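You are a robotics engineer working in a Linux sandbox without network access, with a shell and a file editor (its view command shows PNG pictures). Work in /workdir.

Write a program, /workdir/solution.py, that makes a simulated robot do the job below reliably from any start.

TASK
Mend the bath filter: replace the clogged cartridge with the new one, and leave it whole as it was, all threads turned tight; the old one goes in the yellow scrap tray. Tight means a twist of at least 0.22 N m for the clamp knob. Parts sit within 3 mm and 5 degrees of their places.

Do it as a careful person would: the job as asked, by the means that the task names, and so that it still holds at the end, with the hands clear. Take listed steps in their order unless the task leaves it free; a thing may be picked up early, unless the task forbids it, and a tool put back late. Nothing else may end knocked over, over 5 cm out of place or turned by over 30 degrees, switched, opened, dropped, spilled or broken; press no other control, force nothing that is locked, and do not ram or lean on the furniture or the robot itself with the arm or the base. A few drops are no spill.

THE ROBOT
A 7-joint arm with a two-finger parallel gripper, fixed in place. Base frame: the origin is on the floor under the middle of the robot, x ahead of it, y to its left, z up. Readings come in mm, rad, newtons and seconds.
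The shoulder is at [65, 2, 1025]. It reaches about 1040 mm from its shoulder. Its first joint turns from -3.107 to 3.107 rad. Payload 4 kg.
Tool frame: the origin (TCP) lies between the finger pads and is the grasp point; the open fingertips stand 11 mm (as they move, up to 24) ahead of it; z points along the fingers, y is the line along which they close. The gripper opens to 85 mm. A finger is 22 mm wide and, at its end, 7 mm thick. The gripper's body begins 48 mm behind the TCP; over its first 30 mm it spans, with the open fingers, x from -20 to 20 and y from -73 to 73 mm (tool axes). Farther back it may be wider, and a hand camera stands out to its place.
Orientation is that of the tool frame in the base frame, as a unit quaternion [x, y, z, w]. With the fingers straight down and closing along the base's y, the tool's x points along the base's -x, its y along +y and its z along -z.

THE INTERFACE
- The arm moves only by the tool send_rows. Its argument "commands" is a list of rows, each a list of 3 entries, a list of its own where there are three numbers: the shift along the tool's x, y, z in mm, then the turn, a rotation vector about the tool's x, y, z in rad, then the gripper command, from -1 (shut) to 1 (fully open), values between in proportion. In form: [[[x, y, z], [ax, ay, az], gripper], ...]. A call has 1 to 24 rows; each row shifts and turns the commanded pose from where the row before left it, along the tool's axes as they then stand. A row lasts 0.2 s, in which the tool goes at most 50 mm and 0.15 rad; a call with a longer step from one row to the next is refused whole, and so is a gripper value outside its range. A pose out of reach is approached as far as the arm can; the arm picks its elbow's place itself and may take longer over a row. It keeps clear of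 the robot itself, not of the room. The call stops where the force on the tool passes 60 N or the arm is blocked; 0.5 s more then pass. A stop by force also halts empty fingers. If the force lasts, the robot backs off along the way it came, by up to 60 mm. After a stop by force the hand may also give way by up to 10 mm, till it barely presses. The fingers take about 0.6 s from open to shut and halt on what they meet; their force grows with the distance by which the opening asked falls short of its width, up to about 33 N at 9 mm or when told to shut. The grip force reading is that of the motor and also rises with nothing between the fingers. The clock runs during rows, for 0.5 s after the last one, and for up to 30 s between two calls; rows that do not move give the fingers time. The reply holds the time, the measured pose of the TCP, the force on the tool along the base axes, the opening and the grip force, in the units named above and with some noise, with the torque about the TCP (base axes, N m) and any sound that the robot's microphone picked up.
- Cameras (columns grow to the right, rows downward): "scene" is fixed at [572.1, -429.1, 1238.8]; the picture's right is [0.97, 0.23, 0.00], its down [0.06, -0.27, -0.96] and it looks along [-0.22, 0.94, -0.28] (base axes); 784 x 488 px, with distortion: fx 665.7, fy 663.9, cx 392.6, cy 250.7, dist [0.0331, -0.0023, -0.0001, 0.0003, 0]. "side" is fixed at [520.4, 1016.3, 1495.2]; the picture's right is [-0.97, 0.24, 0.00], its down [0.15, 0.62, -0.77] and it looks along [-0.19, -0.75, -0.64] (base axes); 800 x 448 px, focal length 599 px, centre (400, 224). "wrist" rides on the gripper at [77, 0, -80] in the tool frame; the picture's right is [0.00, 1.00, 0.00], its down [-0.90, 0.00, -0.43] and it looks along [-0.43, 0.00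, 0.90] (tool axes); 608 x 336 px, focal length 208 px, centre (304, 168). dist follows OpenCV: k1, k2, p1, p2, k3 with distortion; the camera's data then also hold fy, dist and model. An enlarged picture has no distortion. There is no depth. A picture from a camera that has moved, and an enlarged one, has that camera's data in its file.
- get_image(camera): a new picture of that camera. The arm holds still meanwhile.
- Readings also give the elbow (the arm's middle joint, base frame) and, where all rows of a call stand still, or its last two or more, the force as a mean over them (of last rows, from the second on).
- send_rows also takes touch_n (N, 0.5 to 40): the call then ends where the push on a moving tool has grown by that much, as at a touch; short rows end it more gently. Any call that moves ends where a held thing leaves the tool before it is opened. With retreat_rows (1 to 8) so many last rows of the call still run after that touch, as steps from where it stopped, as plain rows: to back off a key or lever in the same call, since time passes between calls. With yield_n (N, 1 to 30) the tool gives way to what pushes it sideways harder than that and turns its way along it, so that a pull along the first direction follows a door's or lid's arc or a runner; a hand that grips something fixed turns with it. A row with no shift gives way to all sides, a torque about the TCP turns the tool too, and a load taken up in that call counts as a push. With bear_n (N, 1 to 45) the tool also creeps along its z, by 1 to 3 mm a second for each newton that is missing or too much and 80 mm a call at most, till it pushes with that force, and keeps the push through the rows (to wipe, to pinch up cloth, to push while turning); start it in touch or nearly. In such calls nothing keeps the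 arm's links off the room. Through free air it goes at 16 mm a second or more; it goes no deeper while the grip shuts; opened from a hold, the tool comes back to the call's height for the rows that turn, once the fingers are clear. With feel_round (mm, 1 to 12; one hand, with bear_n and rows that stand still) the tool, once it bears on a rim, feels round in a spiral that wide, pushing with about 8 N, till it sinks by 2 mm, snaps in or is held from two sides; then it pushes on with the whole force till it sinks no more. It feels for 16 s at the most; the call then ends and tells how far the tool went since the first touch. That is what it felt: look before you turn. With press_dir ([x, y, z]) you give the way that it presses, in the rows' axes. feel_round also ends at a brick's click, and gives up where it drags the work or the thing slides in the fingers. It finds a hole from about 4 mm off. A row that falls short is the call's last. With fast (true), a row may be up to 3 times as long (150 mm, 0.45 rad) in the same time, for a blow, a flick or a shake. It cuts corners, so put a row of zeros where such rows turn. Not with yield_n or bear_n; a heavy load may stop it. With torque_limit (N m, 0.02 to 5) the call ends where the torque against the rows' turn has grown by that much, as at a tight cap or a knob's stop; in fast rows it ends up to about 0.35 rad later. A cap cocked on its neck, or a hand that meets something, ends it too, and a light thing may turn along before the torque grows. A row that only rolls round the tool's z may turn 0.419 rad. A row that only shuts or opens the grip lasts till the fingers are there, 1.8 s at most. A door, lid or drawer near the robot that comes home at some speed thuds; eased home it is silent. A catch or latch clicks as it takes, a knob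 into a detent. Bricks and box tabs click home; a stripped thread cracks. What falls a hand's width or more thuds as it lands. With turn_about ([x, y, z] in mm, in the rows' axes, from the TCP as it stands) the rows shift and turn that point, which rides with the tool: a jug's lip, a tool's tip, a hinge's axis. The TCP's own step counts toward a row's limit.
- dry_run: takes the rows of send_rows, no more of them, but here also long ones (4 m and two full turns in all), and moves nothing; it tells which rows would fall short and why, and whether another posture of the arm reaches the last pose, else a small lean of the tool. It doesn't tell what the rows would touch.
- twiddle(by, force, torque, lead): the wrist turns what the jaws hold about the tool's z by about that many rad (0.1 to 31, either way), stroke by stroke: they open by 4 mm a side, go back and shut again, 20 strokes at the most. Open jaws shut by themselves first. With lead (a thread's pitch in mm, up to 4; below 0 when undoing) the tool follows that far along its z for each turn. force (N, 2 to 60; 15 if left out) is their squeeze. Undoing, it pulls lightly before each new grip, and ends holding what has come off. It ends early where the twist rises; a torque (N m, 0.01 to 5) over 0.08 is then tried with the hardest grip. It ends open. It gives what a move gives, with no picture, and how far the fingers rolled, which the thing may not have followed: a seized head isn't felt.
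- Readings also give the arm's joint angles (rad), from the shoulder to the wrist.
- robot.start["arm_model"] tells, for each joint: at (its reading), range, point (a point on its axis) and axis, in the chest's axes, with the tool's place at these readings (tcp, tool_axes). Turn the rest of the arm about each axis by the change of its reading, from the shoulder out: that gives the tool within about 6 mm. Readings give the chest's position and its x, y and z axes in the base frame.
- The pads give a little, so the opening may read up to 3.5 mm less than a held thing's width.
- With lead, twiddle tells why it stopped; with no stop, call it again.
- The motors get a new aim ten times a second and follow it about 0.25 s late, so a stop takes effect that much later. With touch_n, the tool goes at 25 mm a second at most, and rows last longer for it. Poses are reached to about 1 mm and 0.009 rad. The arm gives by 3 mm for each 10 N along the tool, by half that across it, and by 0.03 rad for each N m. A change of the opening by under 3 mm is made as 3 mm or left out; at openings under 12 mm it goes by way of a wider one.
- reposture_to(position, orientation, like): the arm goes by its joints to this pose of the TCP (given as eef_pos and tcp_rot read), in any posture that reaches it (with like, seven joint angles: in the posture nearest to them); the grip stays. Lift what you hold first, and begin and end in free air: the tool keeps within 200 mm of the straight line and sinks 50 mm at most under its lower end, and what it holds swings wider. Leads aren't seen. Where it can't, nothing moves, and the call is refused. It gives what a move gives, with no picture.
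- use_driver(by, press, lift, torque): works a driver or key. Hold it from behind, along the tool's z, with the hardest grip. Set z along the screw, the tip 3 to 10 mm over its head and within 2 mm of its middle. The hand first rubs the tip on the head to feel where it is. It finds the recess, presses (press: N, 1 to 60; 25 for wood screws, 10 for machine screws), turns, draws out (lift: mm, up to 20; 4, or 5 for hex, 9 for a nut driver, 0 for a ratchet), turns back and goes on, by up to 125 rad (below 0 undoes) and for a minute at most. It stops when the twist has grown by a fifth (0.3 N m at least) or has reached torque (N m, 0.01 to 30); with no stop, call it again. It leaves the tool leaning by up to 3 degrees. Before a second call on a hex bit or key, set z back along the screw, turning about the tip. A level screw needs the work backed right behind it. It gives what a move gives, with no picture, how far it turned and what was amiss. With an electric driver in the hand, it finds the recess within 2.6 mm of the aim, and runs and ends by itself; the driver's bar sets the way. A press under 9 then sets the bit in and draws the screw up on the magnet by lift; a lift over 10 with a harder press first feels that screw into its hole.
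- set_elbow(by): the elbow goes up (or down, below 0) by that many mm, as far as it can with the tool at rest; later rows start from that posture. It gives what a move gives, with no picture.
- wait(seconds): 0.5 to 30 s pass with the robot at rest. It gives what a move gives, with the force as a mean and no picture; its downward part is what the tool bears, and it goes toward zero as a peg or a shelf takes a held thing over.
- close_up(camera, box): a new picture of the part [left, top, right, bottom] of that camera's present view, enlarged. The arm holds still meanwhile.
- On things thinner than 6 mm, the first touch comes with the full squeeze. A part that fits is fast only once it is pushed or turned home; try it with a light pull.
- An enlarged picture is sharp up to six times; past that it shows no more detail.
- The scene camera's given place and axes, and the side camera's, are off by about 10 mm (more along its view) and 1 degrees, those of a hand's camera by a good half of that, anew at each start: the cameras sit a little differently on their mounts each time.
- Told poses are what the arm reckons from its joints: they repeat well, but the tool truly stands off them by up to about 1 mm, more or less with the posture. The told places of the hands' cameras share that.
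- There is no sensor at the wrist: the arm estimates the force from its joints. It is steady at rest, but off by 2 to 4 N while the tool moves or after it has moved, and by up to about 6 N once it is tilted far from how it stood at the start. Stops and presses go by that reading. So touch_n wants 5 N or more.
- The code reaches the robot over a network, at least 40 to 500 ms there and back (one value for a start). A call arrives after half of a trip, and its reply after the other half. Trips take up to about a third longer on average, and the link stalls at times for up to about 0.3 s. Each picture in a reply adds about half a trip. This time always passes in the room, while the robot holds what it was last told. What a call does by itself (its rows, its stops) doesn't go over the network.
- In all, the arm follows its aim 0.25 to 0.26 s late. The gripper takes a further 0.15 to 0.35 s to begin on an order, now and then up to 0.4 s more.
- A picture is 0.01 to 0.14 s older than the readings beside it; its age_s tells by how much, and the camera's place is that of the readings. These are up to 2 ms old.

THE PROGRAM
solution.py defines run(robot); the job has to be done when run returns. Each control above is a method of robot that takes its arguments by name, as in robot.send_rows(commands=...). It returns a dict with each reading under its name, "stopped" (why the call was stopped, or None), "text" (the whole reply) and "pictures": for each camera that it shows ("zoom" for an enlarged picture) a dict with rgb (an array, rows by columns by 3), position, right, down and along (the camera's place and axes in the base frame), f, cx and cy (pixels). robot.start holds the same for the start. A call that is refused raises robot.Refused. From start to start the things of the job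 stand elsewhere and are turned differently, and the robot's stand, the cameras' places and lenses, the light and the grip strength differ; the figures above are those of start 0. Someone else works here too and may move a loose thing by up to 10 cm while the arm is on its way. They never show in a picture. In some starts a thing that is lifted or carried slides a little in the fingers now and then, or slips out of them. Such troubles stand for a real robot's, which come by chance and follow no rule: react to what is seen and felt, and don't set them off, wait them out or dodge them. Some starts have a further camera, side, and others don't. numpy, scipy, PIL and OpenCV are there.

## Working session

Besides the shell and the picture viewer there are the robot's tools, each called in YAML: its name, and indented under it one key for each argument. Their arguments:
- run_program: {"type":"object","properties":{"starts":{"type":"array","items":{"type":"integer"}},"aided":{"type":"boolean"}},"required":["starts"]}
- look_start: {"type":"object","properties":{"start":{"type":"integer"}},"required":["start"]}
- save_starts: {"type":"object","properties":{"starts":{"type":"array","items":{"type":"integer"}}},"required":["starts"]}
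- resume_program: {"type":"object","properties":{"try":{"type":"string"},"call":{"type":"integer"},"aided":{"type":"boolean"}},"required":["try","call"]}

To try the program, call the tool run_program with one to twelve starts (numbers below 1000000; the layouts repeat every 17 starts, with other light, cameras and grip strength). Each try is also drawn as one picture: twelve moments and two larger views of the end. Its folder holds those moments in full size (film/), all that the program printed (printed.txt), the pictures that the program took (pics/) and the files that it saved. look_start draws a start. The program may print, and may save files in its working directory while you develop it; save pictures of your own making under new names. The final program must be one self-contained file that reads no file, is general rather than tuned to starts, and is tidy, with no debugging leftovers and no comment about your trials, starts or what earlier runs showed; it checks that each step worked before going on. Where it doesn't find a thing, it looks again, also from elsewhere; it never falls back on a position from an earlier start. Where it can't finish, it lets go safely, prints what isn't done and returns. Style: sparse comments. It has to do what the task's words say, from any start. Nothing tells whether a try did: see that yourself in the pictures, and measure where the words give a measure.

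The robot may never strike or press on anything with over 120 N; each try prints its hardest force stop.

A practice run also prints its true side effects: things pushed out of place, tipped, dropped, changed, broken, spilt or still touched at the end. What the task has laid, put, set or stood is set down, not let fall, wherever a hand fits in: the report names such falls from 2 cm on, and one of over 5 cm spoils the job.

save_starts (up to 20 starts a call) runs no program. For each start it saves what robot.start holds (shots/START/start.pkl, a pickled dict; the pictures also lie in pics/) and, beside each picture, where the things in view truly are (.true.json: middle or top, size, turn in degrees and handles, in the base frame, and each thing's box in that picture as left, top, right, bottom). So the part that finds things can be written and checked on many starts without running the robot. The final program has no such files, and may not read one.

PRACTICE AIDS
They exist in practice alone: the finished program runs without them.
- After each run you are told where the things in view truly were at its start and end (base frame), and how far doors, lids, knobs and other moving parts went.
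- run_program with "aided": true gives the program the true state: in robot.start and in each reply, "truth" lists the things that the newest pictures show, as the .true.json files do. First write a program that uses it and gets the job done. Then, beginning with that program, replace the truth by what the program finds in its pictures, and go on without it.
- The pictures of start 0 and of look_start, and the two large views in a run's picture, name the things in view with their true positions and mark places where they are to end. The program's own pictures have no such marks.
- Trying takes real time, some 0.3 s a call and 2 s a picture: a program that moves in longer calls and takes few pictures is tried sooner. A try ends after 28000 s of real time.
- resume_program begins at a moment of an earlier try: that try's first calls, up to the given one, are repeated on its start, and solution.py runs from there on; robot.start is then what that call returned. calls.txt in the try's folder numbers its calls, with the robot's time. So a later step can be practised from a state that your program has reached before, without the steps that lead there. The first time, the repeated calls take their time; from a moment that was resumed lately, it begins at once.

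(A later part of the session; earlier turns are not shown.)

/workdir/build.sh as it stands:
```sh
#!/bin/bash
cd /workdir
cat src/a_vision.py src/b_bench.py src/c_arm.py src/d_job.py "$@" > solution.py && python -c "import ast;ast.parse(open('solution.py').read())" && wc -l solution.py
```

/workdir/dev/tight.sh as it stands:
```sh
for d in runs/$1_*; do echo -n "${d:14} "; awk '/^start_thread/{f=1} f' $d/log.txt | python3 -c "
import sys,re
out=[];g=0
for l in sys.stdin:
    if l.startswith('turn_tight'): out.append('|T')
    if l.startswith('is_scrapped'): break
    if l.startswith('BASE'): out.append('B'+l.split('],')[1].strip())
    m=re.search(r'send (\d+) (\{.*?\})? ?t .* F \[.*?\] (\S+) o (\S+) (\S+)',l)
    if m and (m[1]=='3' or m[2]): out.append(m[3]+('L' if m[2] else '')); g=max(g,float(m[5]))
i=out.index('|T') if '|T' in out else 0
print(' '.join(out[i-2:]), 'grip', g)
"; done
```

```bash
cd /workdir; ./build.sh dev/harness.py; bash dev/tight.sh 035; python dev/grips.py 035 | head -9
```

```text
1407 solution.py
601 -0.04L -0.53L |T 0.2 0.68 0.46 0.91 0.71 -0.3 grip 34.1
602 0.25L 0.07L |T 0.71 B-45.0) 0.68 B-45.0) 0.87 0.82 -0.11 grip 25.6
603 B-45.0) -0.4L |T 0.08 0.41 B-46.0) 0.44 0.49 0.6 -0.17 grip 44.6
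604 B-46.0) -0.55L |T 0.98 B-46.0) 0.87 B-47.0) 1.0 1.4 0.1 grip 43.4
605 0.28L -0.37L |T 0.46 0.85 0.52 0.75 0.03 grip 34.4
606 -0.05L -0.21L |T 0.56 B-45.0) 0.68 B-46.0) 0.26 B-46.0) 0.94 B-47.0) 0.66 0.06 grip 39.2
607 0.22L 0.01L |T 0.6 0.99 B-45.0) 0.53 0.19 B-46.0) 0.8 0.13 grip 40.3
608 -0.14L -0.17L |T 0.19 0.26 0.65 0.46 0.48 0.29 -0.02 grip 28.4
609 -0.07L -0.11L grip 24.3
610 -0.26L -0.41L |T -0.02 0.17 0.4 B-45.0) 0.63 0.57 B-46.0) 0.84 -0.18 grip 32.4
611 -0.01L -0.13L |T 0.52 0.42 1.01 1.14 -0.01 grip 32.4
612 -0.03L -0.08L |T 0.39 0.36 0.62 0.49 -0.1 grip 30.4
('clamp knob', 39) 12 tcp over top [-0.9  2.1  4.7] dz [-0.8  0.1  0.2  0.7] dF [-1.5  0.   0.7  0.8] open [40.3 40.4 40.8]
('clamp knob', 48) 280 tcp over top [-1.9  1.9  4.4] dz [-1.5  0.1  0.6  1.3] dF [-3.   0.1  1.6  4.1] open [40.3 40.4 40.9]
('clogged cartridge', 45) 12 tcp over top [-6.1 -3.9 -2.1] dz [-0.7 -0.1  0.4  0.6] dF [-0.9  0.1  1.5  1.8] open [54.  55.2 56.1]
('filter bowl', 45) 13 tcp over top [6.3 8.6 9.7] dz [-1.3  0.2  0.5  0.9] dF [-1.7 -0.1  2.6  3.1] open [36.  37.  38.1]
('filter bowl', 46) 12 tcp over top [5.7 8.7 9.8] dz [-1.   0.2  0.8  1.3] dF [-0.3  0.2  2.1  2.4] open [36.5 37.4 38.1]
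('filter bowl', 48) 1 tcp over top [9.1 9.1 9.1] dz [0.5 0.5 0.5 0.5] dF [2.1 2.1 2.1 2.1] open [37.6 37.6 37.6]
('new cartridge', 43) 13 tcp over top [-6.9 -4.2 -2.6] dz [-0.2  0.2  0.5  1.4] dF [-2.7  0.   0.9  1.2] open [54.3 54.8 55.9]
('filter bowl', 46)
    [ 5.7  1.3  0.1 37.2  0.4] 035_start606
```

run_program:
  starts: [609,504,613,614,615,616,617,618,619,620,621,622]
  aided: true

```text
start 609: the program ran to its end; ended at 676 s after 459 calls; force stops 0; side effects: none; picture: runs/036_start609/film.png
truly, at the start (base frame, mm): new cartridge middle [758.0, 262.0, 810.0], turned -86.0 degrees; filter bowl middle [566.0, 382.0, 862.0], turned -45.0 degrees; clamp knob middle [566.0, 382.0, 941.0], turned -45.0 degrees; clogged cartridge middle [566.0, 382.0, 854.0], turned -45.0 degrees; yellow scrap tray top [362.0, 562.0, 764.0], turned -39.0 degrees
truly, at the end (base frame, mm): new cartridge middle [565.0, 382.0, 854.0], turned -69.0 degrees; filter bowl middle [565.0, 382.0, 862.0], turned -45.0 degrees; clamp knob middle [565.0, 382.0, 941.0], turned -51.0 degrees; clogged cartridge middle [357.0, 561.0, 814.0], turned -20.0 degrees; yellow scrap tray top [362.0, 562.0, 764.0], turned -39.0 degrees; filter base middle [565.0, 382.0, 850.0], turned -45.0 degrees; yellow scrap tray middle [362.0, 562.0, 777.0], turned -39.0 degrees
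The filter is mended.

start 504: the program ran to its end; ended at 658 s after 455 calls; force stops 0; side effects: none; picture: runs/036_start504/film.png
truly, at the start (base frame, mm): new cartridge middle [791.0, 181.0, 810.0], turned -142.0 degrees; filter bowl middle [601.0, 346.0, 862.0], turned -45.0 degrees; clamp knob middle [601.0, 346.0, 941.0], turned -45.0 degrees; clogged cartridge middle [601.0, 346.0, 854.0], turned -45.0 degrees; yellow scrap tray top [383.0, 490.0, 764.0], turned -67.0 degrees
truly, at the end (base frame, mm): new cartridge middle [600.0, 347.0, 854.0], turned -123.0 degrees; filter bowl middle [602.0, 346.0, 862.0], turned -40.0 degrees; clamp knob middle [601.0, 347.0, 941.0], turned -57.0 degrees; clogged cartridge middle [376.0, 485.0, 814.0], turned -20.0 degrees; yellow scrap tray top [383.0, 490.0, 764.0], turned -67.0 degrees; filter base middle [601.0, 347.0, 850.0], turned -45.0 degrees; yellow scrap tray middle [383.0, 490.0, 777.0], turned -67.0 degrees
The filter is mended.

start 613: the program ran to its end; ended at 733 s after 570 calls; force stops 0; side effects: none; picture: runs/036_start613/film.png
truly, at the start (base frame, mm): new cartridge middle [605.0, 37.0, 810.0], turned 145.0 degrees; filter bowl middle [460.0, 276.0, 862.0], turned -45.0 degrees; clamp knob middle [460.0, 276.0, 941.0], turned -45.0 degrees; clogged cartridge middle [460.0, 276.0, 854.0], turned -45.0 degrees; yellow scrap tray top [255.0, 395.0, 764.0], turned -14.0 degrees
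truly, at the end (base frame, mm): new cartridge middle [459.0, 275.0, 854.0], turned 175.0 degrees; filter bowl middle [460.0, 275.0, 862.0], turned -45.0 degrees; clamp knob middle [460.0, 275.0, 941.0], turned -55.0 degrees; clogged cartridge middle [251.0, 391.0, 814.0], turned -14.0 degrees; yellow scrap tray top [255.0, 395.0, 764.0], turned -14.0 degrees; filter base middle [460.0, 275.0, 850.0], turned -45.0 degrees; yellow scrap tray middle [255.0, 395.0, 777.0], turned -14.0 degrees
The filter is mended.

start 614: the program ran to its end; ended at 699 s after 457 calls; force stops 0; side effects: none; picture: runs/036_start614/film.png
truly, at the start (base frame, mm): new cartridge middle [720.0, 191.0, 810.0], turned 15.0 degrees; filter bowl middle [601.0, 347.0, 862.0], turned -45.0 degrees; clamp knob middle [601.0, 347.0, 941.0], turned -45.0 degrees; clogged cartridge middle [601.0, 347.0, 854.0], turned -45.0 degrees; yellow scrap tray top [434.0, 501.0, 764.0], turned -49.0 degrees
truly, at the end (base frame, mm): new cartridge middle [603.0, 347.0, 854.0], turned 24.0 degrees; filter bowl middle [603.0, 348.0, 862.0], turned -47.0 degrees; clamp knob middle [603.0, 348.0, 941.0], turned -65.0 degrees; clogged cartridge middle [429.0, 497.0, 814.0], turned -23.0 degrees; yellow scrap tray top [434.0, 501.0, 764.0], turned -49.0 degrees; filter base middle [603.0, 348.0, 850.0], turned -48.0 degrees; yellow scrap tray middle [434.0, 501.0, 777.0], turned -49.0 degrees
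The filter is mended.

start 615: the program ran to its end; ended at 605 s after 456 calls; force stops 0; side effects: none; picture: runs/036_start615/film.png
truly, at the start (base frame, mm): new cartridge middle [758.0, 126.0, 810.0], turned 17.0 degrees; filter bowl middle [601.0, 276.0, 862.0], turned -45.0 degrees; clamp knob middle [601.0, 276.0, 941.0], turned -45.0 degrees; clogged cartridge middle [601.0, 276.0, 854.0], turned -45.0 degrees; yellow scrap tray top [370.0, 396.0, 764.0], turned -81.0 degrees
truly, at the end (base frame, mm): new cartridge middle [600.0, 276.0, 854.0], turned 34.0 degrees; filter bowl middle [600.0, 276.0, 862.0], turned -45.0 degrees; clamp knob middle [601.0, 276.0, 941.0], turned -61.0 degrees; clogged cartridge middle [369.0, 396.0, 814.0], turned -20.0 degrees; yellow scrap tray top [370.0, 396.0, 764.0], turned -81.0 degrees; filter base middle [601.0, 276.0, 850.0], turned -45.0 degrees; yellow scrap tray middle [370.0, 396.0, 777.0], turned -81.0 degrees
The filter is mended.

start 616: the program ran to its end; ended at 594 s after 447 calls; force stops 0; side effects: none; picture: runs/036_start616/film.png
truly, at the start (base frame, mm): new cartridge middle [719.0, 283.0, 810.0], turned -82.0 degrees; filter bowl middle [566.0, 382.0, 862.0], turned -45.0 degrees; clamp knob middle [566.0, 382.0, 941.0], turned -45.0 degrees; clogged cartridge middle [566.0, 382.0, 854.0], turned -45.0 degrees; yellow scrap tray top [337.0, 541.0, 764.0], turned -64.0 degrees
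truly, at the end (base frame, mm): new cartridge middle [566.0, 383.0, 854.0], turned -69.0 degrees; filter bowl middle [566.0, 382.0, 862.0], turned -45.0 degrees; clamp knob middle [566.0, 383.0, 941.0], turned -55.0 degrees; clogged cartridge middle [328.0, 542.0, 814.0], turned -17.0 degrees; yellow scrap tray top [337.0, 542.0, 764.0], turned -64.0 degrees; filter base middle [566.0, 383.0, 850.0], turned -45.0 degrees
The filter is mended.

start 617: the program ran to its end; ended at 633 s after 465 calls; force stops 0; side effects: none; picture: runs/036_start617/film.png
truly, at the start (base frame, mm): new cartridge middle [614.0, 275.0, 810.0], turned 28.0 degrees; filter bowl middle [459.0, 347.0, 862.0], turned -45.0 degrees; clamp knob middle [459.0, 347.0, 941.0], turned -45.0 degrees; clogged cartridge middle [459.0, 347.0, 854.0], turned -45.0 degrees; yellow scrap tray top [279.0, 533.0, 764.0], turned -50.0 degrees
truly, at the end (base frame, mm): new cartridge middle [460.0, 347.0, 854.0], turned 42.0 degrees; filter bowl middle [460.0, 347.0, 862.0], turned -45.0 degrees; clamp knob middle [460.0, 347.0, 941.0], turned -50.0 degrees; clogged cartridge middle [275.0, 534.0, 814.0], turned -18.0 degrees; yellow scrap tray top [279.0, 534.0, 764.0], turned -50.0 degrees; filter base middle [460.0, 347.0, 850.0], turned -45.0 degrees; yellow scrap tray middle [279.0, 534.0, 777.0], turned -50.0 degrees
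The filter is mended.

start 618: the program ran to its end; ended at 891 s after 558 calls; force stops 0; side effects: none; picture: runs/036_start618/film.png
truly, at the start (base frame, mm): new cartridge middle [502.0, 143.0, 810.0], turned -145.0 degrees; filter bowl middle [424.0, 311.0, 862.0], turned -45.0 degrees; clamp knob middle [424.0, 311.0, 941.0], turned -45.0 degrees; clogged cartridge middle [424.0, 311.0, 854.0], turned -45.0 degrees; yellow scrap tray top [246.0, 440.0, 764.0], turned -30.0 degrees; filter base middle [424.0, 311.0, 850.0], turned -45.0 degrees
truly, at the end (base frame, mm): new cartridge middle [424.0, 310.0, 854.0], turned 139.0 degrees; filter bowl middle [423.0, 310.0, 862.0], turned -37.0 degrees; clamp knob middle [424.0, 311.0, 941.0], turned -56.0 degrees; clogged cartridge middle [244.0, 439.0, 814.0], turned -18.0 degrees; yellow scrap tray top [246.0, 440.0, 764.0], turned -30.0 degrees; filter base middle [424.0, 311.0, 850.0], turned -45.0 degrees; yellow scrap tray middle [246.0, 440.0, 777.0], turned -30.0 degrees
Mishap: stopped in row 5: the held thing left the tool; the commanded pose is now the measured one.
Mishap: stopped in row 5: the held thing left the tool; the commanded pose is now the measured one.
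Mishap: the clamp knob is not where it was.
The filter is mended.

start 619: the program ran to its end; ended at 807 s after 458 calls; force stops 0; side effects: none; picture: runs/036_start619/film.png
truly, at the start (base frame, mm): new cartridge middle [618.0, 149.0, 810.0], turned 115.0 degrees; filter bowl middle [601.0, 347.0, 862.0], turned -45.0 degrees; clamp knob middle [601.0, 347.0, 941.0], turned -45.0 degrees; clogged cartridge middle [601.0, 347.0, 854.0], turned -45.0 degrees; yellow scrap tray top [451.0, 509.0, 764.0], turned -53.0 degrees; filter base middle [601.0, 347.0, 850.0], turned -45.0 degrees
truly, at the end (base frame, mm): new cartridge middle [599.0, 346.0, 854.0], turned 132.0 degrees; filter bowl middle [600.0, 347.0, 862.0], turned -44.0 degrees; clamp knob middle [600.0, 346.0, 941.0], turned -61.0 degrees; clogged cartridge middle [448.0, 511.0, 814.0], turned -25.0 degrees; yellow scrap tray top [451.0, 509.0, 764.0], turned -53.0 degrees; filter base middle [600.0, 346.0, 850.0], turned -46.0 degrees; yellow scrap tray middle [451.0, 509.0, 777.0], turned -53.0 degrees
The filter is mended.

start 620: the program ran to its end; ended at 630 s after 456 calls; force stops 0; side effects: none; picture: runs/036_start620/film.png
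truly, at the start (base frame, mm): new cartridge middle [743.0, 295.0, 810.0], turned 153.0 degrees; filter bowl middle [495.0, 453.0, 862.0], turned -45.0 degrees; clamp knob middle [495.0, 453.0, 941.0], turned -45.0 degrees; clogged cartridge middle [495.0, 453.0, 854.0], turned -45.0 degrees; yellow scrap tray top [292.0, 596.0, 764.0], turned -24.0 degrees
truly, at the end (base frame, mm): new cartridge middle [495.0, 454.0, 854.0], turned 177.0 degrees; filter bowl middle [496.0, 453.0, 862.0], turned -46.0 degrees; clamp knob middle [495.0, 453.0, 941.0], turned -82.0 degrees; clogged cartridge middle [292.0, 600.0, 814.0], turned -21.0 degrees; yellow scrap tray top [292.0, 597.0, 764.0], turned -24.0 degrees; filter base middle [495.0, 453.0, 850.0], turned -45.0 degrees; yellow scrap tray middle [292.0, 597.0, 777.0], turned -24.0 degrees
The filter is mended.

start 621: the program ran to its end; ended at 705 s after 482 calls; force stops 0; side effects: none; picture: runs/036_start621/film.png
truly, at the start (base frame, mm): new cartridge middle [685.0, 103.0, 810.0], turned -43.0 degrees; filter bowl middle [495.0, 241.0, 862.0], turned -45.0 degrees; clamp knob middle [495.0, 241.0, 941.0], turned -45.0 degrees; clogged cartridge middle [495.0, 241.0, 854.0], turned -45.0 degrees; yellow scrap tray top [282.0, 344.0, 764.0], turned -83.0 degrees
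truly, at the end (base frame, mm): new cartridge middle [494.0, 240.0, 854.0], turned -18.0 degrees; filter bowl middle [495.0, 240.0, 862.0], turned -44.0 degrees; clamp knob middle [495.0, 240.0, 941.0], turned -61.0 degrees; clogged cartridge middle [279.0, 340.0, 814.0], turned -17.0 degrees; yellow scrap tray top [282.0, 344.0, 764.0], turned -83.0 degrees; filter base middle [495.0, 240.0, 850.0], turned -45.0 degrees; yellow scrap tray middle [282.0, 344.0, 777.0], turned -83.0 degrees
Mishap: stopped in row 11: the held thing left the tool; the commanded pose is now the measured one.
The filter is mended.

start 622: the program ran to its end; ended at 658 s after 468 calls; force stops 0; side effects: none; picture: runs/036_start622/film.png
truly, at the start (base frame, mm): new cartridge middle [627.0, 190.0, 810.0], turned 149.0 degrees; filter bowl middle [530.0, 417.0, 862.0], turned -45.0 degrees; clamp knob middle [530.0, 417.0, 941.0], turned -45.0 degrees; clogged cartridge middle [530.0, 417.0, 854.0], turned -45.0 degrees; yellow scrap tray top [295.0, 528.0, 764.0], turned -61.0 degrees
truly, at the end (base frame, mm): new cartridge middle [531.0, 417.0, 854.0], turned 174.0 degrees; filter bowl middle [531.0, 417.0, 862.0], turned -40.0 degrees; clamp knob middle [531.0, 418.0, 941.0], turned -53.0 degrees; clogged cartridge middle [290.0, 525.0, 814.0], turned -15.0 degrees; yellow scrap tray top [295.0, 528.0, 764.0], turned -61.0 degrees; filter base middle [531.0, 418.0, 850.0], turned -45.0 degrees; yellow scrap tray middle [295.0, 528.0, 777.0], turned -61.0 degrees
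Mishap: stopped in row 6: the held thing left the tool; the commanded pose is now the measured one.
The filter is mended.
```

```bash
cd /workdir; bash dev/tight.sh 036; for s in 613 615; do echo == $s; grep -c "^seize_knob" runs/036_start$s/log.txt; grep -v "^ \|^seize_knob\|^BASE\|^secure\|^END" runs/036_start$s/log.txt | cut -d' ' -f1 | uniq -c | awk '{printf "%s×%s ", $2,$1}'; echo; done; grep -n -- "-> seize_knob" runs/036_start613/log.txt | awk '{print $NF}' | tr '\n' ' '; grep -c "inspect clamp knob None" runs/036_*/log.txt
```

```text
504 0.04L -0.24L |T 0.39 0.47 0.59 0.78 -0.14 grip 38.2
609 -0.07L -0.34L |T 0.22 0.47 0.62 0.37 0.44 -0.21 grip 24.4
613 B-45.0) 0.09L |T 0.12 0.11 0.06 -0.04 -0.08 -0.13 0.01 0.05 0.02 0.05 0.02 0.09 -0.03 -0.05 0.01 -0.11 0.01 -0.08 -0.05 0.03 |T 0.04 -0.03 -0.12 -0.2 -0.18 -0.15 -0.15 0.0 -0.06 0.0 -0.1 -0.17 -0.11 -0.02 0.02 0.18 0.15 0.08 0.13 0.02 |T 0.04 0.11 -0.02 -0.01 -0.04 -0.02 -0.06 0.1 0.21 0.09 0.12 0.25 0.12 0.35 0.52 0.53 0.62 0.51 0.05 grip 32.5
614 0.08L 0.03L |T 0.67 B-46.0) 0.64 B-46.0) 0.73 B-47.0) 0.9 B-48.0) B-48.0) 0.08 grip 42.2
615 0.4L -0.24L |T 0.67 0.71 -0.16 grip 28.4
616 -0.04L -0.33L |T 0.61 0.19 0.6 0.8 B-45.0) 0.88 0.05 grip 42.2
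617 -0.01L -0.03L |T 0.3 0.52 0.5 0.81 0.35 0.78 0.05 grip 23.4
618 -0.06L -0.39L |T 0.49 0.33 0.46 0.47 0.95 -0.18 grip 37.6
619 0.04L -0.3L |T 0.41 0.37 B-45.0) 0.46 B-46.0) 1.05 -0.04 grip 41.0
620 0.05L -0.15L |T 0.2 0.6 0.44 0.94 1.12 -0.07 grip 43.0
621 -0.03L -0.12L |T 0.47 0.44 0.51 0.41 -0.21 grip 31.4
622 B-45.0) -0.29L |T 0.2 0.56 0.76 1.03 0.86 -0.06 grip 33.2
== 613
25
calibrate×1 sight_knob×7 FOOT×1 survey×1 locate×1 TRAY×1 undo_knob×1 approach×1 knob_is_free×7 lift×1 take×1 park×1 carry×1 touch_down×1 release×1 take×1 approach×1 lift×1 park×1 carry×1 touch_down×1 release×1 scrap×1 is_scrapped×1 take×1 approach×1 lift×1 carry×1 touch_down×1 release×1 is_scrapped×1 locate_tray×1 fit×1 take×1 approach×1 lift×1 bring_to_stud×1 carry×1 lower_over_stud×1 touch_down×1 release×1 fit×1 take×1 approach×1 lift×1 bring_to_stud×1 carry×1 lower_over_stud×1 touch_down×1 release×1 refit_knob×1 take×1 approach×1 lift×1 start_thread×1 bring_to_stud×1 carry×1 lower_over_stud×1 touch_down×1 knob_is_free×1 turn_tight×3 scrap×1 is_scrapped×1 locate_tray×1 stand_back×1 PRINT×1 
== 615
24
calibrate×1 sight_knob×9 FOOT×1 survey×1 locate×1 TRAY×1 undo_knob×1 approach×1 knob_is_free×7 lift×1 take×1 park×1 carry×1 touch_down×1 release×1 take×1 approach×1 lift×1 park×1 carry×1 touch_down×1 release×1 scrap×1 is_scrapped×1 take×1 approach×1 lift×1 carry×1 touch_down×1 release×1 is_scrapped×1 locate_tray×1 fit×1 take×1 approach×1 lift×1 bring_to_stud×1 carry×1 lower_over_stud×1 touch_down×1 release×1 fit×1 take×1 approach×1 lift×1 bring_to_stud×1 carry×1 lower_over_stud×1 touch_down×1 release×1 refit_knob×1 take×1 approach×1 lift×1 start_thread×1 bring_to_stud×1 carry×1 lower_over_stud×1 touch_down×1 knob_is_free×1 turn_tight×1 scrap×1 is_scrapped×1 locate_tray×1 stand_back×1 PRINT×1 
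0.02 0.28 1.03 1.73 2.34 3.10 3.40 4.21 5.00 5.30 6.05 6.56 6.48 5.75 5.22 4.59 3.81 3.38 2.68 2.18 1.26 0.80 0.74 0.45 -0.08 runs/036_start504/log.txt:0
runs/036_start609/log.txt:0
runs/036_start613/log.txt:0
runs/036_start614/log.txt:0
runs/036_start615/log.txt:0
runs/036_start616/log.txt:0
runs/036_start617/log.txt:0
runs/036_start618/log.txt:1
runs/036_start619/log.txt:0
runs/036_start620/log.txt:0
runs/036_start621/log.txt:0
runs/036_start622/log.txt:0
```

```bash
cd /workdir; cat dev/drops.py; cat /tmp/seed.py; for d in runs/032_*; do echo "$d $(grep DROP $d/printed.txt | tr '\n' ';' | cut -c1-110) | $(tail -1 $d/printed.txt | cut -c1-40)"; done
```

```text
# ================= dev: deliberate drops
import random
JOB = []
_init = Job.__init__
def init(self, robot): _init(self, robot); JOB.append(self)
Job.__init__ = init
SAVED = []
_search = search
def search(part, view, *a):
    out = _search(part, view, *a)
    if DROPPED:
        SAVED.append(dict(part=part.name, view=dict(rgb=view.raw, position=view.camera.p, right=view.camera.R[:, 0], down=view.camera.R[:, 1], along=view.camera.R[:, 2], f=view.f, cx=view.centre[0], cy=view.centre[1]), hand=(view.hand.p, view.hand.R), opening=view.opening, args=a[:4], truth=TRUTH.get(part.name), out=out[0] and (out[0].p, out[0].R)))
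        pickle.dump(SAVED, open('searches.pkl', 'wb'))
    return out
_vinit = View.__init__
def vinit(self, picture, *a): _vinit(self, picture, *a); self.raw = np.uint8(np.minimum(picture['rgb'] * (a[1] if len(a) > 1 else 1), 255))
View.__init__ = vinit
DROPPED = []
_carry, _send = Job.carry, Arm.send
STATE = dict(left=None, n=0)
def carry(self, *a, **k):
    if 'rng' not in STATE:
        STATE['rng'] = random.Random(int(self.arm.cameras['scene']['rgb'].sum()) + SEED)
        STATE['plan'] = set(STATE['rng'].sample(range(1, 5), DROPS)) | ALWAYS
    step = STEP[0]
    if step in STATE['plan'] and self.bench.poses[self.held].tilt < 0.15:
        STATE['plan'].discard(step); STATE['left'] = STATE['rng'].randint(1, 12)
    try: return _carry(self, *a, **k)
    finally: STATE['left'] = None
def send(self, rows, **limits):
    if STATE['left'] is None or limits: return _send(self, rows, **limits)
    if len(rows) <= STATE['left']:
        STATE['left'] -= len(rows); return _send(self, rows)
    k, STATE['left'] = STATE['left'], None
    part = JOB[0].held
    g = min(part.width + 12, 85) / 42.5 - 1
    _send(self, rows[:k] + [[r[0], r[1], g] for r in rows[k:k + 3]])
    _send(self, [[STILL, STILL, -1]])
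    DROPPED.append(part.name); print('DROP', part.name, r1(self.pose.p, 0))
    raise Mishap('test drop')
Job.carry, Arm.send = carry, send
STEP = [-3]
_persist = Job.persist
def persist(self, *a): STEP[0] += 1; return _persist(self, *a)
Job.persist = persist
SEED, DROPS, ALWAYS = 1, 1, {0, 5}
runs/032_start10 DROP clamp knob [424.0, 402.0, 983.0]; | The filter is mended.
runs/032_start11 DROP clamp knob [614.0, 242.0, 985.0];DROP new cartridge [645.0, 286.0, 1053.0];DROP clamp knob [618.0, 204.0, | The filter is mended.
runs/032_start14 DROP clamp knob [578.0, 280.0, 982.0];DROP clamp knob [576.0, 292.0, 984.0]; | The filter is mended.
runs/032_start15 DROP clamp knob [524.0, 229.0, 981.0]; | Not done: taking the knob off, taking th
runs/032_start16 DROP clamp knob [196.0, 599.0, 978.0];DROP filter bowl [108.0, 533.0, 1091.0]; | Not done: taking the bowl off, scrapping
runs/032_start4 DROP clamp knob [571.0, 288.0, 980.0]; | Not done: taking the knob off, taking th
runs/032_start401 DROP clamp knob [403.0, 399.0, 982.0];DROP new cartridge [666.0, 189.0, 1053.0]; | Not done: fitting the new cartridge, fit
runs/032_start402 DROP clamp knob [606.0, 294.0, 982.0];DROP clamp knob [611.0, 239.0, 983.0]; | The filter is mended.
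runs/032_start403 DROP clamp knob [539.0, 161.0, 981.0]; | Not done: taking the knob off, taking th
runs/032_start7 DROP clamp knob [412.0, 343.0, 981.0];DROP filter bowl [272.0, 585.0, 1092.0]; | Not done: taking the bowl off, scrapping
runs/032_start8 DROP clamp knob [514.0, 360.0, 981.0];DROP clamp knob [534.0, 270.0, 951.0]; | The filter is mended.
runs/032_start9 DROP clamp knob [517.0, 52.0, 980.0]; | Not done: taking the knob off, taking th
```

```bash
cd /workdir; ./build.sh dev/harness.py dev/drops.py /tmp/seed.py
```

```text
1455 solution.py
```

run_program:
  starts: [4,7,8,9,10,11,14,15,16,401,402,403]
  aided: true

```text
start 4: the program ran to its end; ended at 562 s after 469 calls; force stops 0; side effects: none; picture: runs/037_start4/film.png
truly, at the start (base frame, mm): new cartridge middle [719.0, 283.0, 810.0], turned -82.0 degrees; filter bowl middle [566.0, 382.0, 862.0], turned -45.0 degrees; clamp knob middle [566.0, 382.0, 941.0], turned -45.0 degrees; clogged cartridge middle [566.0, 382.0, 854.0], turned -45.0 degrees; yellow scrap tray top [337.0, 541.0, 764.0], turned -64.0 degrees; yellow scrap tray middle [337.0, 541.0, 777.0], turned -64.0 degrees
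truly, at the end (base frame, mm): new cartridge middle [565.0, 382.0, 854.0], turned -67.0 degrees; filter bowl middle [682.0, 246.0, 826.0], turned -117.0 degrees; clamp knob middle [221.0, 666.0, 773.0], turned 151.0 degrees; clogged cartridge middle [334.0, 542.0, 814.0], turned -18.0 degrees; yellow scrap tray top [337.0, 542.0, 764.0], turned -64.0 degrees; filter base middle [566.0, 382.0, 850.0], turned -45.0 degrees
DROP clamp knob [343.0, 552.0, 981.0]
Mishap: test drop.
Mishap: the clamp knob is not where it was.
DROP filter bowl [565.0, 383.0, 1096.0]
Mishap: test drop.
Mishap: the hand has no room for the filter bowl.
Mishap: the hand has no room for the filter bowl.
Mishap: the hand has no room for the filter bowl.
Mishap: the hand has no room for the filter bowl.
Mishap: the arm fell short.
Mishap: the arm fell short.
Mishap: the arm fell short.
Mishap: the arm fell short.
Mishap: the arm fell short.
Not done: fitting the bowl, screwing the knob on tight, checking the scrap tray

start 7: the program ran to its end; ended at 297 s after 227 calls; force stops 0; side effects: none; picture: runs/037_start7/film.png
truly, at the start (base frame, mm): new cartridge middle [618.0, 149.0, 810.0], turned 115.0 degrees; filter bowl middle [601.0, 347.0, 862.0], turned -45.0 degrees; clamp knob middle [601.0, 347.0, 941.0], turned -45.0 degrees; clogged cartridge middle [601.0, 347.0, 854.0], turned -45.0 degrees; yellow scrap tray top [451.0, 509.0, 764.0], turned -53.0 degrees
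truly, at the end (base frame, mm): new cartridge middle [618.0, 149.0, 810.0], turned 115.0 degrees; filter bowl middle [601.0, 347.0, 862.0], turned -45.0 degrees; clamp knob middle [421.0, 522.0, 777.0], turned -73.0 degrees; clogged cartridge middle [601.0, 347.0, 854.0], turned -45.0 degrees; yellow scrap tray top [451.0, 509.0, 764.0], turned -53.0 degrees; filter base middle [601.0, 347.0, 850.0], turned -45.0 degrees; yellow scrap tray middle [451.0, 509.0, 777.0], turned -53.0 degrees
DROP clamp knob [381.0, 559.0, 981.0]
Mishap: test drop.
Mishap: the hand has no room for the clamp knob.
Mishap: the hand has no room for the clamp knob.
Mishap: the hand has no room for the clamp knob.
Mishap: the hand has no room for the clamp knob.
Mishap: the hand has no room for the clamp knob.
Mishap: the hand has no room for the clamp knob.
Mishap: the hand has no room for the clamp knob.
Mishap: the hand has no room for the clamp knob.
Mishap: the hand has no room for the clamp knob.
Not done: taking the knob off, taking the bowl off, scrapping the clogged cartridge, fitting the new cartridge, fitting the bowl, screwing the knob on tight, checking the scrap tray

start 8: the program ran to its end; ended at 813 s after 511 calls; force stops 0; side effects: none; picture: runs/037_start8/film.png
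truly, at the start (base frame, mm): new cartridge middle [743.0, 295.0, 810.0], turned 153.0 degrees; filter bowl middle [495.0, 453.0, 862.0], turned -45.0 degrees; clamp knob middle [495.0, 453.0, 941.0], turned -45.0 degrees; clogged cartridge middle [495.0, 453.0, 854.0], turned -45.0 degrees; yellow scrap tray top [292.0, 596.0, 764.0], turned -24.0 degrees
truly, at the end (base frame, mm): new cartridge middle [494.0, 452.0, 854.0], turned 177.0 degrees; filter bowl middle [494.0, 453.0, 862.0], turned -50.0 degrees; clamp knob middle [494.0, 452.0, 941.0], turned 45.0 degrees; clogged cartridge middle [291.0, 596.0, 814.0], turned -22.0 degrees; yellow scrap tray top [293.0, 597.0, 764.0], turned -24.0 degrees; filter base middle [494.0, 452.0, 850.0], turned -45.0 degrees; yellow scrap tray middle [293.0, 597.0, 777.0], turned -24.0 degrees
DROP clamp knob [527.0, 394.0, 982.0]
Mishap: test drop.
DROP clamp knob [582.0, 299.0, 950.0]
Mishap: test drop.
The filter is mended.

start 9: the program ran to its end; ended at 964 s after 567 calls; force stops 0; side effects: none; picture: runs/037_start9/film.png
truly, at the start (base frame, mm): new cartridge middle [685.0, 103.0, 810.0], turned -43.0 degrees; filter bowl middle [495.0, 241.0, 862.0], turned -45.0 degrees; clamp knob middle [495.0, 241.0, 941.0], turned -45.0 degrees; clogged cartridge middle [495.0, 241.0, 854.0], turned -45.0 degrees; yellow scrap tray top [282.0, 344.0, 764.0], turned -83.0 degrees; filter base middle [495.0, 241.0, 850.0], turned -45.0 degrees; yellow scrap tray middle [282.0, 344.0, 777.0], turned -83.0 degrees
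truly, at the end (base frame, mm): new cartridge middle [494.0, 238.0, 854.0], turned -23.0 degrees; filter bowl middle [495.0, 239.0, 862.0], turned -4.0 degrees; clamp knob middle [495.0, 239.0, 941.0], turned -63.0 degrees; clogged cartridge middle [278.0, 341.0, 814.0], turned -16.0 degrees; yellow scrap tray top [281.0, 344.0, 764.0], turned -82.0 degrees; filter base middle [495.0, 239.0, 850.0], turned -44.0 degrees; yellow scrap tray middle [281.0, 344.0, 777.0], turned -82.0 degrees
DROP filter bowl [408.0, 358.0, 1092.0]
Mishap: test drop.
Mishap: the filter bowl is not where it was.
DROP clamp knob [370.0, 495.0, 982.0]
Mishap: test drop.
The filter is mended.

start 10: the program ran to its end; ended at 1420 s after 734 calls; force stops 0; side effects: bf new on the floor; picture: runs/037_start10/film.png
truly, at the start (base frame, mm): new cartridge middle [627.0, 189.0, 810.0], turned 149.0 degrees; filter bowl middle [530.0, 417.0, 862.0], turned -45.0 degrees; clamp knob middle [530.0, 417.0, 941.0], turned -45.0 degrees; clogged cartridge middle [530.0, 417.0, 854.0], turned -45.0 degrees; yellow scrap tray top [296.0, 528.0, 764.0], turned -61.0 degrees; yellow scrap tray middle [296.0, 528.0, 777.0], turned -61.0 degrees
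truly, at the end (base frame, mm): new cartridge middle [373.0, -23.0, 28.0], turned 144.0 degrees; filter bowl middle [661.0, 296.0, 826.0], turned -60.0 degrees; clamp knob middle [441.0, 565.0, 773.0], turned 71.0 degrees; clogged cartridge middle [295.0, 524.0, 814.0], turned -20.0 degrees; yellow scrap tray top [296.0, 528.0, 764.0], turned -61.0 degrees; filter base middle [530.0, 417.0, 850.0], turned -45.0 degrees; yellow scrap tray middle [296.0, 528.0, 777.0], turned -61.0 degrees
DROP new cartridge [558.0, 352.0, 1051.0]
Mishap: test drop.
Mishap: the new cartridge is nowhere to be seen.
Mishap: the new cartridge is nowhere to be seen.
Mishap: the new cartridge is nowhere to be seen.
Mishap: the new cartridge is nowhere to be seen.
Mishap: the new cartridge is nowhere to be seen.
Mishap: the new cartridge is nowhere to be seen.
Mishap: the new cartridge is nowhere to be seen.
Mishap: the new cartridge is nowhere to be seen.
Mishap: the new cartridge is nowhere to be seen.
Not done: fitting the new cartridge, fitting the bowl, screwing the knob on tight, checking the scrap tray

start 11: the program ran to its end; ended at 1207 s after 902 calls; force stops 0; side effects: none; picture: runs/037_start11/film.png
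truly, at the start (base frame, mm): new cartridge middle [791.0, 181.0, 810.0], turned -142.0 degrees; filter bowl middle [601.0, 347.0, 862.0], turned -45.0 degrees; clamp knob middle [601.0, 347.0, 941.0], turned -45.0 degrees; clogged cartridge middle [601.0, 347.0, 854.0], turned -45.0 degrees; yellow scrap tray top [382.0, 490.0, 764.0], turned -67.0 degrees
truly, at the end (base frame, mm): new cartridge middle [601.0, 348.0, 854.0], turned -124.0 degrees; filter bowl middle [602.0, 348.0, 862.0], turned -42.0 degrees; clamp knob middle [602.0, 347.0, 941.0], turned 93.0 degrees; clogged cartridge middle [381.0, 486.0, 814.0], turned -20.0 degrees; yellow scrap tray top [383.0, 490.0, 764.0], turned -67.0 degrees; filter base middle [602.0, 347.0, 850.0], turned -45.0 degrees; yellow scrap tray middle [383.0, 490.0, 777.0], turned -67.0 degrees
DROP clamp knob [309.0, 624.0, 981.0]
Mishap: test drop.
Mishap: the clamp knob is not where it was.
DROP filter bowl [633.0, 171.0, 1060.0]
Mishap: test drop.
DROP clamp knob [523.0, 421.0, 983.0]
Mishap: test drop.
Mishap: the arm fell short.
The filter is mended.

start 14: the program ran to its end; ended at 358 s after 241 calls; force stops 0; side effects: none; picture: runs/037_start14/film.png
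truly, at the start (base frame, mm): new cartridge middle [758.0, 262.0, 810.0], turned -86.0 degrees; filter bowl middle [566.0, 382.0, 862.0], turned -45.0 degrees; clamp knob middle [566.0, 382.0, 941.0], turned -45.0 degrees; clogged cartridge middle [566.0, 382.0, 854.0], turned -45.0 degrees; yellow scrap tray top [362.0, 562.0, 764.0], turned -39.0 degrees
truly, at the end (base frame, mm): new cartridge middle [758.0, 262.0, 810.0], turned -86.0 degrees; filter bowl middle [566.0, 382.0, 862.0], turned -45.0 degrees; clamp knob middle [419.0, 575.0, 777.0], turned 63.0 degrees; clogged cartridge middle [566.0, 382.0, 854.0], turned -45.0 degrees; yellow scrap tray top [363.0, 561.0, 764.0], turned -39.0 degrees; filter base middle [566.0, 382.0, 850.0], turned -45.0 degrees; yellow scrap tray middle [363.0, 561.0, 777.0], turned -39.0 degrees
DROP clamp knob [354.0, 554.0, 980.0]
Mishap: test drop.
Mishap: the hand has no room for the clamp knob.
Mishap: the hand has no room for the clamp knob.
Mishap: the hand has no room for the clamp knob.
Mishap: the hand has no room for the clamp knob.
Mishap: the hand has no room for the clamp knob.
Mishap: the hand has no room for the clamp knob.
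Mishap: the hand has no room for the clamp knob.
Mishap: the hand has no room for the clamp knob.
Mishap: the hand has no room for the clamp knob.
Not done: taking the knob off, taking the bowl off, scrapping the clogged cartridge, fitting the new cartridge, fitting the bowl, screwing the knob on tight, checking the scrap tray

start 15: the program ran to its end; ended at 874 s after 600 calls; force stops 0; side effects: none; picture: runs/037_start15/film.png
truly, at the start (base frame, mm): new cartridge middle [668.0, 141.0, 810.0], turned -95.0 degrees; filter bowl middle [530.0, 276.0, 862.0], turned -45.0 degrees; clamp knob middle [530.0, 276.0, 941.0], turned -45.0 degrees; clogged cartridge middle [530.0, 276.0, 854.0], turned -45.0 degrees; yellow scrap tray top [308.0, 417.0, 764.0], turned -56.0 degrees
truly, at the end (base frame, mm): new cartridge middle [530.0, 276.0, 854.0], turned -78.0 degrees; filter bowl middle [516.0, 510.0, 804.0], turned -53.0 degrees; clamp knob middle [411.0, 536.0, 773.0], turned 12.0 degrees; clogged cartridge middle [304.0, 416.0, 814.0], turned -16.0 degrees; yellow scrap tray top [306.0, 415.0, 764.0], turned -56.0 degrees; filter base middle [530.0, 276.0, 850.0], turned -45.0 degrees; yellow scrap tray middle [306.0, 415.0, 777.0], turned -56.0 degrees
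DROP clamp knob [469.0, 405.0, 981.0]
Mishap: test drop.
Mishap: the clamp knob did not stay put.
Mishap: stopped in row 6: the held thing left the tool; the commanded pose is now the measured one.
Mishap: the new cartridge is not where it was.
DROP filter bowl [411.0, 432.0, 1094.0]
Mishap: test drop.
Mishap: the filter bowl is not where it was.
Mishap: the hand has no room for the filter bowl.
Mishap: the filter bowl is not where it was.
Mishap: the hand has no room for the filter bowl.
Mishap: the hand has no room for the filter bowl.
Mishap: the hand has no room for the filter bowl.
Mishap: the hand has no room for the filter bowl.
Mishap: the hand has no room for the filter bowl.
Mishap: the hand has no room for the filter bowl.
Not done: fitting the bowl, screwing the knob on tight, checking the scrap tray

start 16: the program ran to its end; ended at 964 s after 603 calls; force stops 0; side effects: none; picture: runs/037_start16/film.png
truly, at the start (base frame, mm): new cartridge middle [561.0, 142.0, 810.0], turned -37.0 degrees; filter bowl middle [424.0, 311.0, 862.0], turned -45.0 degrees; clamp knob middle [424.0, 311.0, 941.0], turned -45.0 degrees; clogged cartridge middle [424.0, 311.0, 854.0], turned -45.0 degrees; yellow scrap tray top [261.0, 437.0, 764.0], turned -52.0 degrees; filter base middle [424.0, 311.0, 850.0], turned -45.0 degrees
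truly, at the end (base frame, mm): new cartridge middle [425.0, 311.0, 854.0], turned -12.0 degrees; filter bowl middle [425.0, 312.0, 862.0], turned -44.0 degrees; clamp knob middle [425.0, 311.0, 941.0], turned 38.0 degrees; clogged cartridge middle [256.0, 435.0, 814.0], turned -19.0 degrees; yellow scrap tray top [261.0, 437.0, 764.0], turned -52.0 degrees; filter base middle [425.0, 311.0, 850.0], turned -45.0 degrees; yellow scrap tray middle [261.0, 437.0, 777.0], turned -52.0 degrees
DROP clamp knob [394.0, 406.0, 980.0]
Mishap: test drop.
Mishap: the clamp knob did not stay put.
The filter is mended.

start 401: the program ran to its end; ended at 772 s after 483 calls; force stops 0; side effects: none; picture: runs/037_start401/film.png
truly, at the start (base frame, mm): new cartridge middle [627.0, 190.0, 810.0], turned 149.0 degrees; filter bowl middle [530.0, 417.0, 862.0], turned -45.0 degrees; clamp knob middle [530.0, 417.0, 941.0], turned -45.0 degrees; clogged cartridge middle [530.0, 417.0, 854.0], turned -45.0 degrees; yellow scrap tray top [295.0, 528.0, 764.0], turned -61.0 degrees
truly, at the end (base frame, mm): new cartridge middle [530.0, 418.0, 854.0], turned 58.0 degrees; filter bowl middle [530.0, 418.0, 862.0], turned -42.0 degrees; clamp knob middle [518.0, 477.0, 817.0], turned -79.0 degrees; clogged cartridge middle [294.0, 529.0, 814.0], turned -20.0 degrees; yellow scrap tray top [295.0, 528.0, 764.0], turned -61.0 degrees; filter base middle [530.0, 418.0, 850.0], turned -45.0 degrees; yellow scrap tray middle [295.0, 528.0, 777.0], turned -61.0 degrees
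DROP clamp knob [445.0, 540.0, 982.0]
Mishap: test drop.
DROP new cartridge [629.0, 190.0, 1052.0]
Mishap: test drop.
DROP clamp knob [500.0, 462.0, 986.0]
Mishap: test drop.
Mishap: the hand has no room for the clamp knob.
Mishap: the hand has no room for the clamp knob.
Mishap: the hand has no room for the clamp knob.
Mishap: the hand has no room for the clamp knob.
Mishap: the hand has no room for the clamp knob.
Mishap: the hand has no room for the clamp knob.
Mishap: the hand has no room for the clamp knob.
Mishap: the hand has no room for the clamp knob.
Mishap: the hand has no room for the clamp knob.
Not done: screwing the knob on tight, checking the scrap tray

start 402: the program ran to its end; ended at 534 s after 403 calls; force stops 0; side effects: none; picture: runs/037_start402/film.png
truly, at the start (base frame, mm): new cartridge middle [791.0, 181.0, 810.0], turned -142.0 degrees; filter bowl middle [601.0, 346.0, 862.0], turned -45.0 degrees; clamp knob middle [601.0, 346.0, 941.0], turned -45.0 degrees; clogged cartridge middle [601.0, 346.0, 854.0], turned -45.0 degrees; yellow scrap tray top [383.0, 490.0, 764.0], turned -67.0 degrees
truly, at the end (base frame, mm): new cartridge middle [600.0, 347.0, 854.0], turned -124.0 degrees; filter bowl middle [702.0, 195.0, 826.0], turned -31.0 degrees; clamp knob middle [317.0, 640.0, 773.0], turned -127.0 degrees; clogged cartridge middle [369.0, 499.0, 814.0], turned -18.0 degrees; yellow scrap tray top [368.0, 501.0, 764.0], turned -63.0 degrees; filter base middle [601.0, 347.0, 850.0], turned -45.0 degrees; sponge middle [884.0, 346.0, 776.0]; yellow scrap tray middle [368.0, 501.0, 777.0], turned -63.0 degrees
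DROP clamp knob [312.0, 624.0, 981.0]
Mishap: test drop.
Mishap: the filter bowl is not where it was.
DROP filter bowl [470.0, 428.0, 1096.0]
Mishap: test drop.
Mishap: the arm fell short.
Mishap: the arm fell short.
Mishap: the arm fell short.
Mishap: the arm fell short.
Mishap: the arm fell short.
Mishap: the arm fell short.
Mishap: the arm fell short.
Mishap: the arm fell short.
Not done: fitting the bowl, screwing the knob on tight, checking the scrap tray

start 403: the program ran to its end; ended at 618 s after 584 calls; force stops 0; side effects: none; picture: runs/037_start403/film.png
truly, at the start (base frame, mm): new cartridge middle [708.0, 157.0, 810.0], turned 102.0 degrees; filter bowl middle [530.0, 276.0, 862.0], turned -45.0 degrees; clamp knob middle [530.0, 276.0, 941.0], turned -45.0 degrees; clogged cartridge middle [530.0, 276.0, 854.0], turned -45.0 degrees; yellow scrap tray top [322.0, 417.0, 764.0], turned -63.0 degrees; yellow scrap tray middle [322.0, 417.0, 777.0], turned -63.0 degrees
truly, at the end (base frame, mm): new cartridge middle [530.0, 275.0, 854.0], turned 119.0 degrees; filter bowl middle [532.0, 500.0, 804.0], turned -72.0 degrees; clamp knob middle [418.0, 551.0, 773.0], turned -139.0 degrees; clogged cartridge middle [317.0, 416.0, 814.0], turned -17.0 degrees; yellow scrap tray top [321.0, 417.0, 764.0], turned -63.0 degrees; filter base middle [530.0, 276.0, 850.0], turned -45.0 degrees; yellow scrap tray middle [321.0, 417.0, 777.0], turned -63.0 degrees
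DROP clamp knob [417.0, 552.0, 981.0]
Mishap: test drop.
DROP filter bowl [384.0, 463.0, 1094.0]
Mishap: test drop.
Mishap: the filter bowl is not where it was.
Mishap: the hand has no room for the filter bowl.
Mishap: the hand has no room for the filter bowl.
Mishap: the filter bowl is not where it was.
Mishap: the hand has no room for the filter bowl.
Mishap: the hand has no room for the filter bowl.
Mishap: the hand has no room for the filter bowl.
Mishap: the hand has no room for the filter bowl.
Mishap: the hand has no room for the filter bowl.
Not done: fitting the bowl, screwing the knob on tight, checking the scrap tray
```

```bash
cd /workdir; for s in 402 4; do echo "=== $s"; L=runs/037_start$s/log.txt; n=$(grep -n "PRINT Mishap: the arm fell short" $L | head -1 | cut -d: -f1); sed -n "$((n-22)),$((n+16))p" $L | cut -c1-230; done
```

```text
=== 402
   #366 send 1  t 491.8 [517.5, 422.7, 814.5] F [-0.3, -0.7, -0.2] -0.11 o 37.5 38.7 j [0.5, 0.9, -0.3, 1.3, -0.0, 0.8, 1.0] 
lift filter bowl
   #367 pic95 {'camera': 'wrist', 'box': [7, 0, 603, 329]}
 -> check_hold filter bowl P[517.0, 423.8, 799.7]/90.1 ERR [-0.7, 0.6, 0.7] tilt 90 yaw -176.0 m0.59c0.82 m0.60c0.82 m0.42c0.80
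   #368 send 2  t 493.2 [517.4, 422.3, 838.9] F [1.8, 1.6, -2.4] 0.17 o 37.5 38.2 j [0.5, 0.9, -0.3, 1.3, -0.0, 0.9, 1.0] 
secure
   #369 pic96 {'camera': 'wrist', 'box': [6, 0, 602, 329]}
 -> check_hold filter bowl P[517.1, 423.4, 825.0]/89.5 ERR [-0.4, 0.3, 0.4] tilt 90 yaw -175.0 m0.54c0.84 m0.54c0.84 m0.00c0.65
park
carry ([700.12, 194.36, 761.17] [712.12, 134.36, 761.17] [644.12, 170.36, 761.17]) 35 (P[0.0, 0.0, 132.0]/0.0 P[66.0, -0.1, 41.5]/90.0)
   #370 dry would fall short: row 5, 6, 7, 8, 9, 10 (row 5: joint 6 at its end (1 is at the shoulder); short by 31.0 mm and 0.384 rad; another posture of the arm 
   #371 dry would fall short: row 5, 6, 7, 8, 9 (row 5: joint 6 at its end (1 is at the shoulder); short by 17.0 mm and 0.244 rad; another posture of the arm reac
   #372 dry every row is in reach
   #373 send 7  t 496.5 [517.3, 421.3, 1095.2] F [1.2, 0.0, -1.3] 0.06 o 37.5 38.0 j [0.5, 0.7, -0.3, 0.7, -0.0, 1.6, 0.9] 
secure
   #374 pic97 {'camera': 'wrist', 'box': [7, 0, 602, 329]}
 -> check_hold filter bowl P[517.1, 421.9, 1081.4]/89.5 ERR [-1.6, -0.3, 0.9] tilt 90 yaw -176.0 m0.56c0.83 m0.55c0.83 m0.00c0.57
   #375 send 14  t 498.7 [559.5, 365.5, 1093.9] F [0.3, 1.7, -1.6] -0.14 o 37.5 38.7 j [0.7, 1.0, 0.2, 0.2, -0.0, 2.1, 1.3]  out of reach, approached as far as the arm can:row 4 (row 4: joint 6 at its end (1 is at the shoulder); s
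 !! carry the arm fell short
 !! park the arm fell short
 !! take the arm fell short
 !! fit the arm fell short
PRINT Mishap: the arm fell short.
recover filter bowl
   #376 send 2  t 499.6 [558.9, 364.4, 1099.5] F [-0.3, 1.3, -2.4] -0.07 o 37.5 39.3 j [0.7, 1.0, 0.2, 0.1, -0.0, 2.1, 1.3]  out of reach, approached as far as the arm can:row 1 (row 1: joint 6 at its end (1 is at the shoulder); s
 !! recover the arm fell short
PRINT Mishap: the arm fell short.
recover filter bowl
   #377 send 2  t 500.6 [557.8, 363.6, 1104.5] F [0.0, 0.4, -1.7] -0.01 o 37.5 38.6 j [0.7, 0.9, 0.2, 0.2, -0.0, 2.0, 1.3]  out of reach, approached as far as the arm can:row 1 (row 1: joint 6 at its end (1 is at the shoulder); sh
 !! recover the arm fell short
PRINT Mishap: the arm fell short.
recover filter bowl
   #378 send 2  t 501.5 [557.0, 362.7, 1107.3] F [-0.3, 0.9, -2.4] 0.05 o 37.5 38.7 j [0.7, 0.9, 0.2, 0.2, -0.0, 2.1, 1.3]  out of reach, approached as far as the arm can:row 1 (row 1: joint 6 at its end (1 is at the shoulder); sh
 !! recover the arm fell short
PRINT Mishap: the arm fell short.
recover filter bowl
   #379 send 2  t 502.4 [555.2, 361.2, 1113.2] F [0.3, 1.0, -2.0] 0.05 o 37.5 38.4 j [0.7, 0.9, 0.2, 0.2, 0.0, 2.0, 1.3]  out of reach, approached as far as the arm can:row 1 (row 1: joint 6 at its end (1 is at the shoulder); shor
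 !! recover the arm fell short
PRINT Mishap: the arm fell short.
=== 4
take filter bowl
park
carry ([681.23, 246.79, 760.94] [681.23, 186.79, 760.94] [625.23, 214.79, 760.94]) 35 (P[0.0, 0.0, 132.0]/0.0)
 !! carry the hand has no room for the filter bowl
 !! park the hand has no room for the filter bowl
 !! take the hand has no room for the filter bowl
 !! fit the hand has no room for the filter bowl
PRINT Mishap: the hand has no room for the filter bowl.
recover filter bowl
   #442 send 2  t 524.6 [553.2, 415.0, 1060.5] F [1.4, 1.3, -2.4] -0.2 o 36.8 41.2 j [0.8, 1.1, -0.0, 0.0, 0.2, 2.1, 0.9] 
fit filter bowl
take filter bowl
park
carry ([681.23, 246.79, 760.94] [681.23, 186.79, 760.94] [625.23, 214.79, 760.94]) 35 (P[0.0, 0.0, 132.0]/0.0)
 !! carry the hand has no room for the filter bowl
 !! park the hand has no room for the filter bowl
 !! take the hand has no room for the filter bowl
 !! fit the hand has no room for the filter bowl
PRINT Mishap: the hand has no room for the filter bowl.
recover filter bowl
   #443 send 2  t 526.5 [553.3, 415.3, 1061.5] F [0.2, 0.8, -2.8] -0.17 o 36.8 41.1 j [0.8, 1.1, -0.0, 0.0, 0.2, 2.1, 0.9]  out of reach, approached as far as the arm can:row 1 (row 1: joint 4, 6 at its end (1 is at the shoulder);
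 !! recover the arm fell short
PRINT Mishap: the arm fell short.
recover filter bowl
   #444 send 2  t 527.8 [552.3, 414.2, 1066.7] F [0.8, 1.4, -2.5] -0.15 o 36.8 41.3 j [0.8, 1.1, -0.0, 0.0, 0.2, 2.1, 0.9]  out of reach, approached as far as the arm can:row 1 (row 1: joint 4, 6 at its end (1 is at the shoulder);
 !! recover the arm fell short
PRINT Mishap: the arm fell short.
recover filter bowl
   #445 send 2  t 529.2 [552.2, 414.0, 1077.0] F [0.2, 1.3, -2.7] -0.19 o 36.8 41.7 j [0.8, 1.1, -0.0, 0.0, 0.2, 2.1, 0.9]  out of reach, approached as far as the arm can:row 2 (row 2: joint 4, 6 at its end (1 is at the shoulder);
 !! recover the arm fell short
PRINT Mishap: the arm fell short.
recover filter bowl
   #446 send 2  t 530.7 [551.5, 412.6, 1087.6] F [0.3, 0.3, -3.2] -0.24 o 36.8 41.4 j [0.8, 1.0, -0.2, 0.0, 0.3, 2.1, 0.9]  out of reach, approached as far as the arm can:row 2 (row 2: joint 4, 6 at its end (1 is at the shoulder);
 !! recover the arm fell short
PRINT Mishap: the arm fell short.
recover filter bowl
   #447 send 2  t 531.9 [551.1, 412.2, 1093.0] F [0.3, 0.3, -3.4] -0.12 o 36.8 41.3 j [0.8, 1.0, -0.2, 0.0, 0.3, 2.1, 0.9]  out of reach, approached as far as the arm can:row 1 (row 1: joint 4, 6 at its end (1 is at the shoulder);
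 !! recover the arm fell short
PRINT Mishap: the arm fell short.
```

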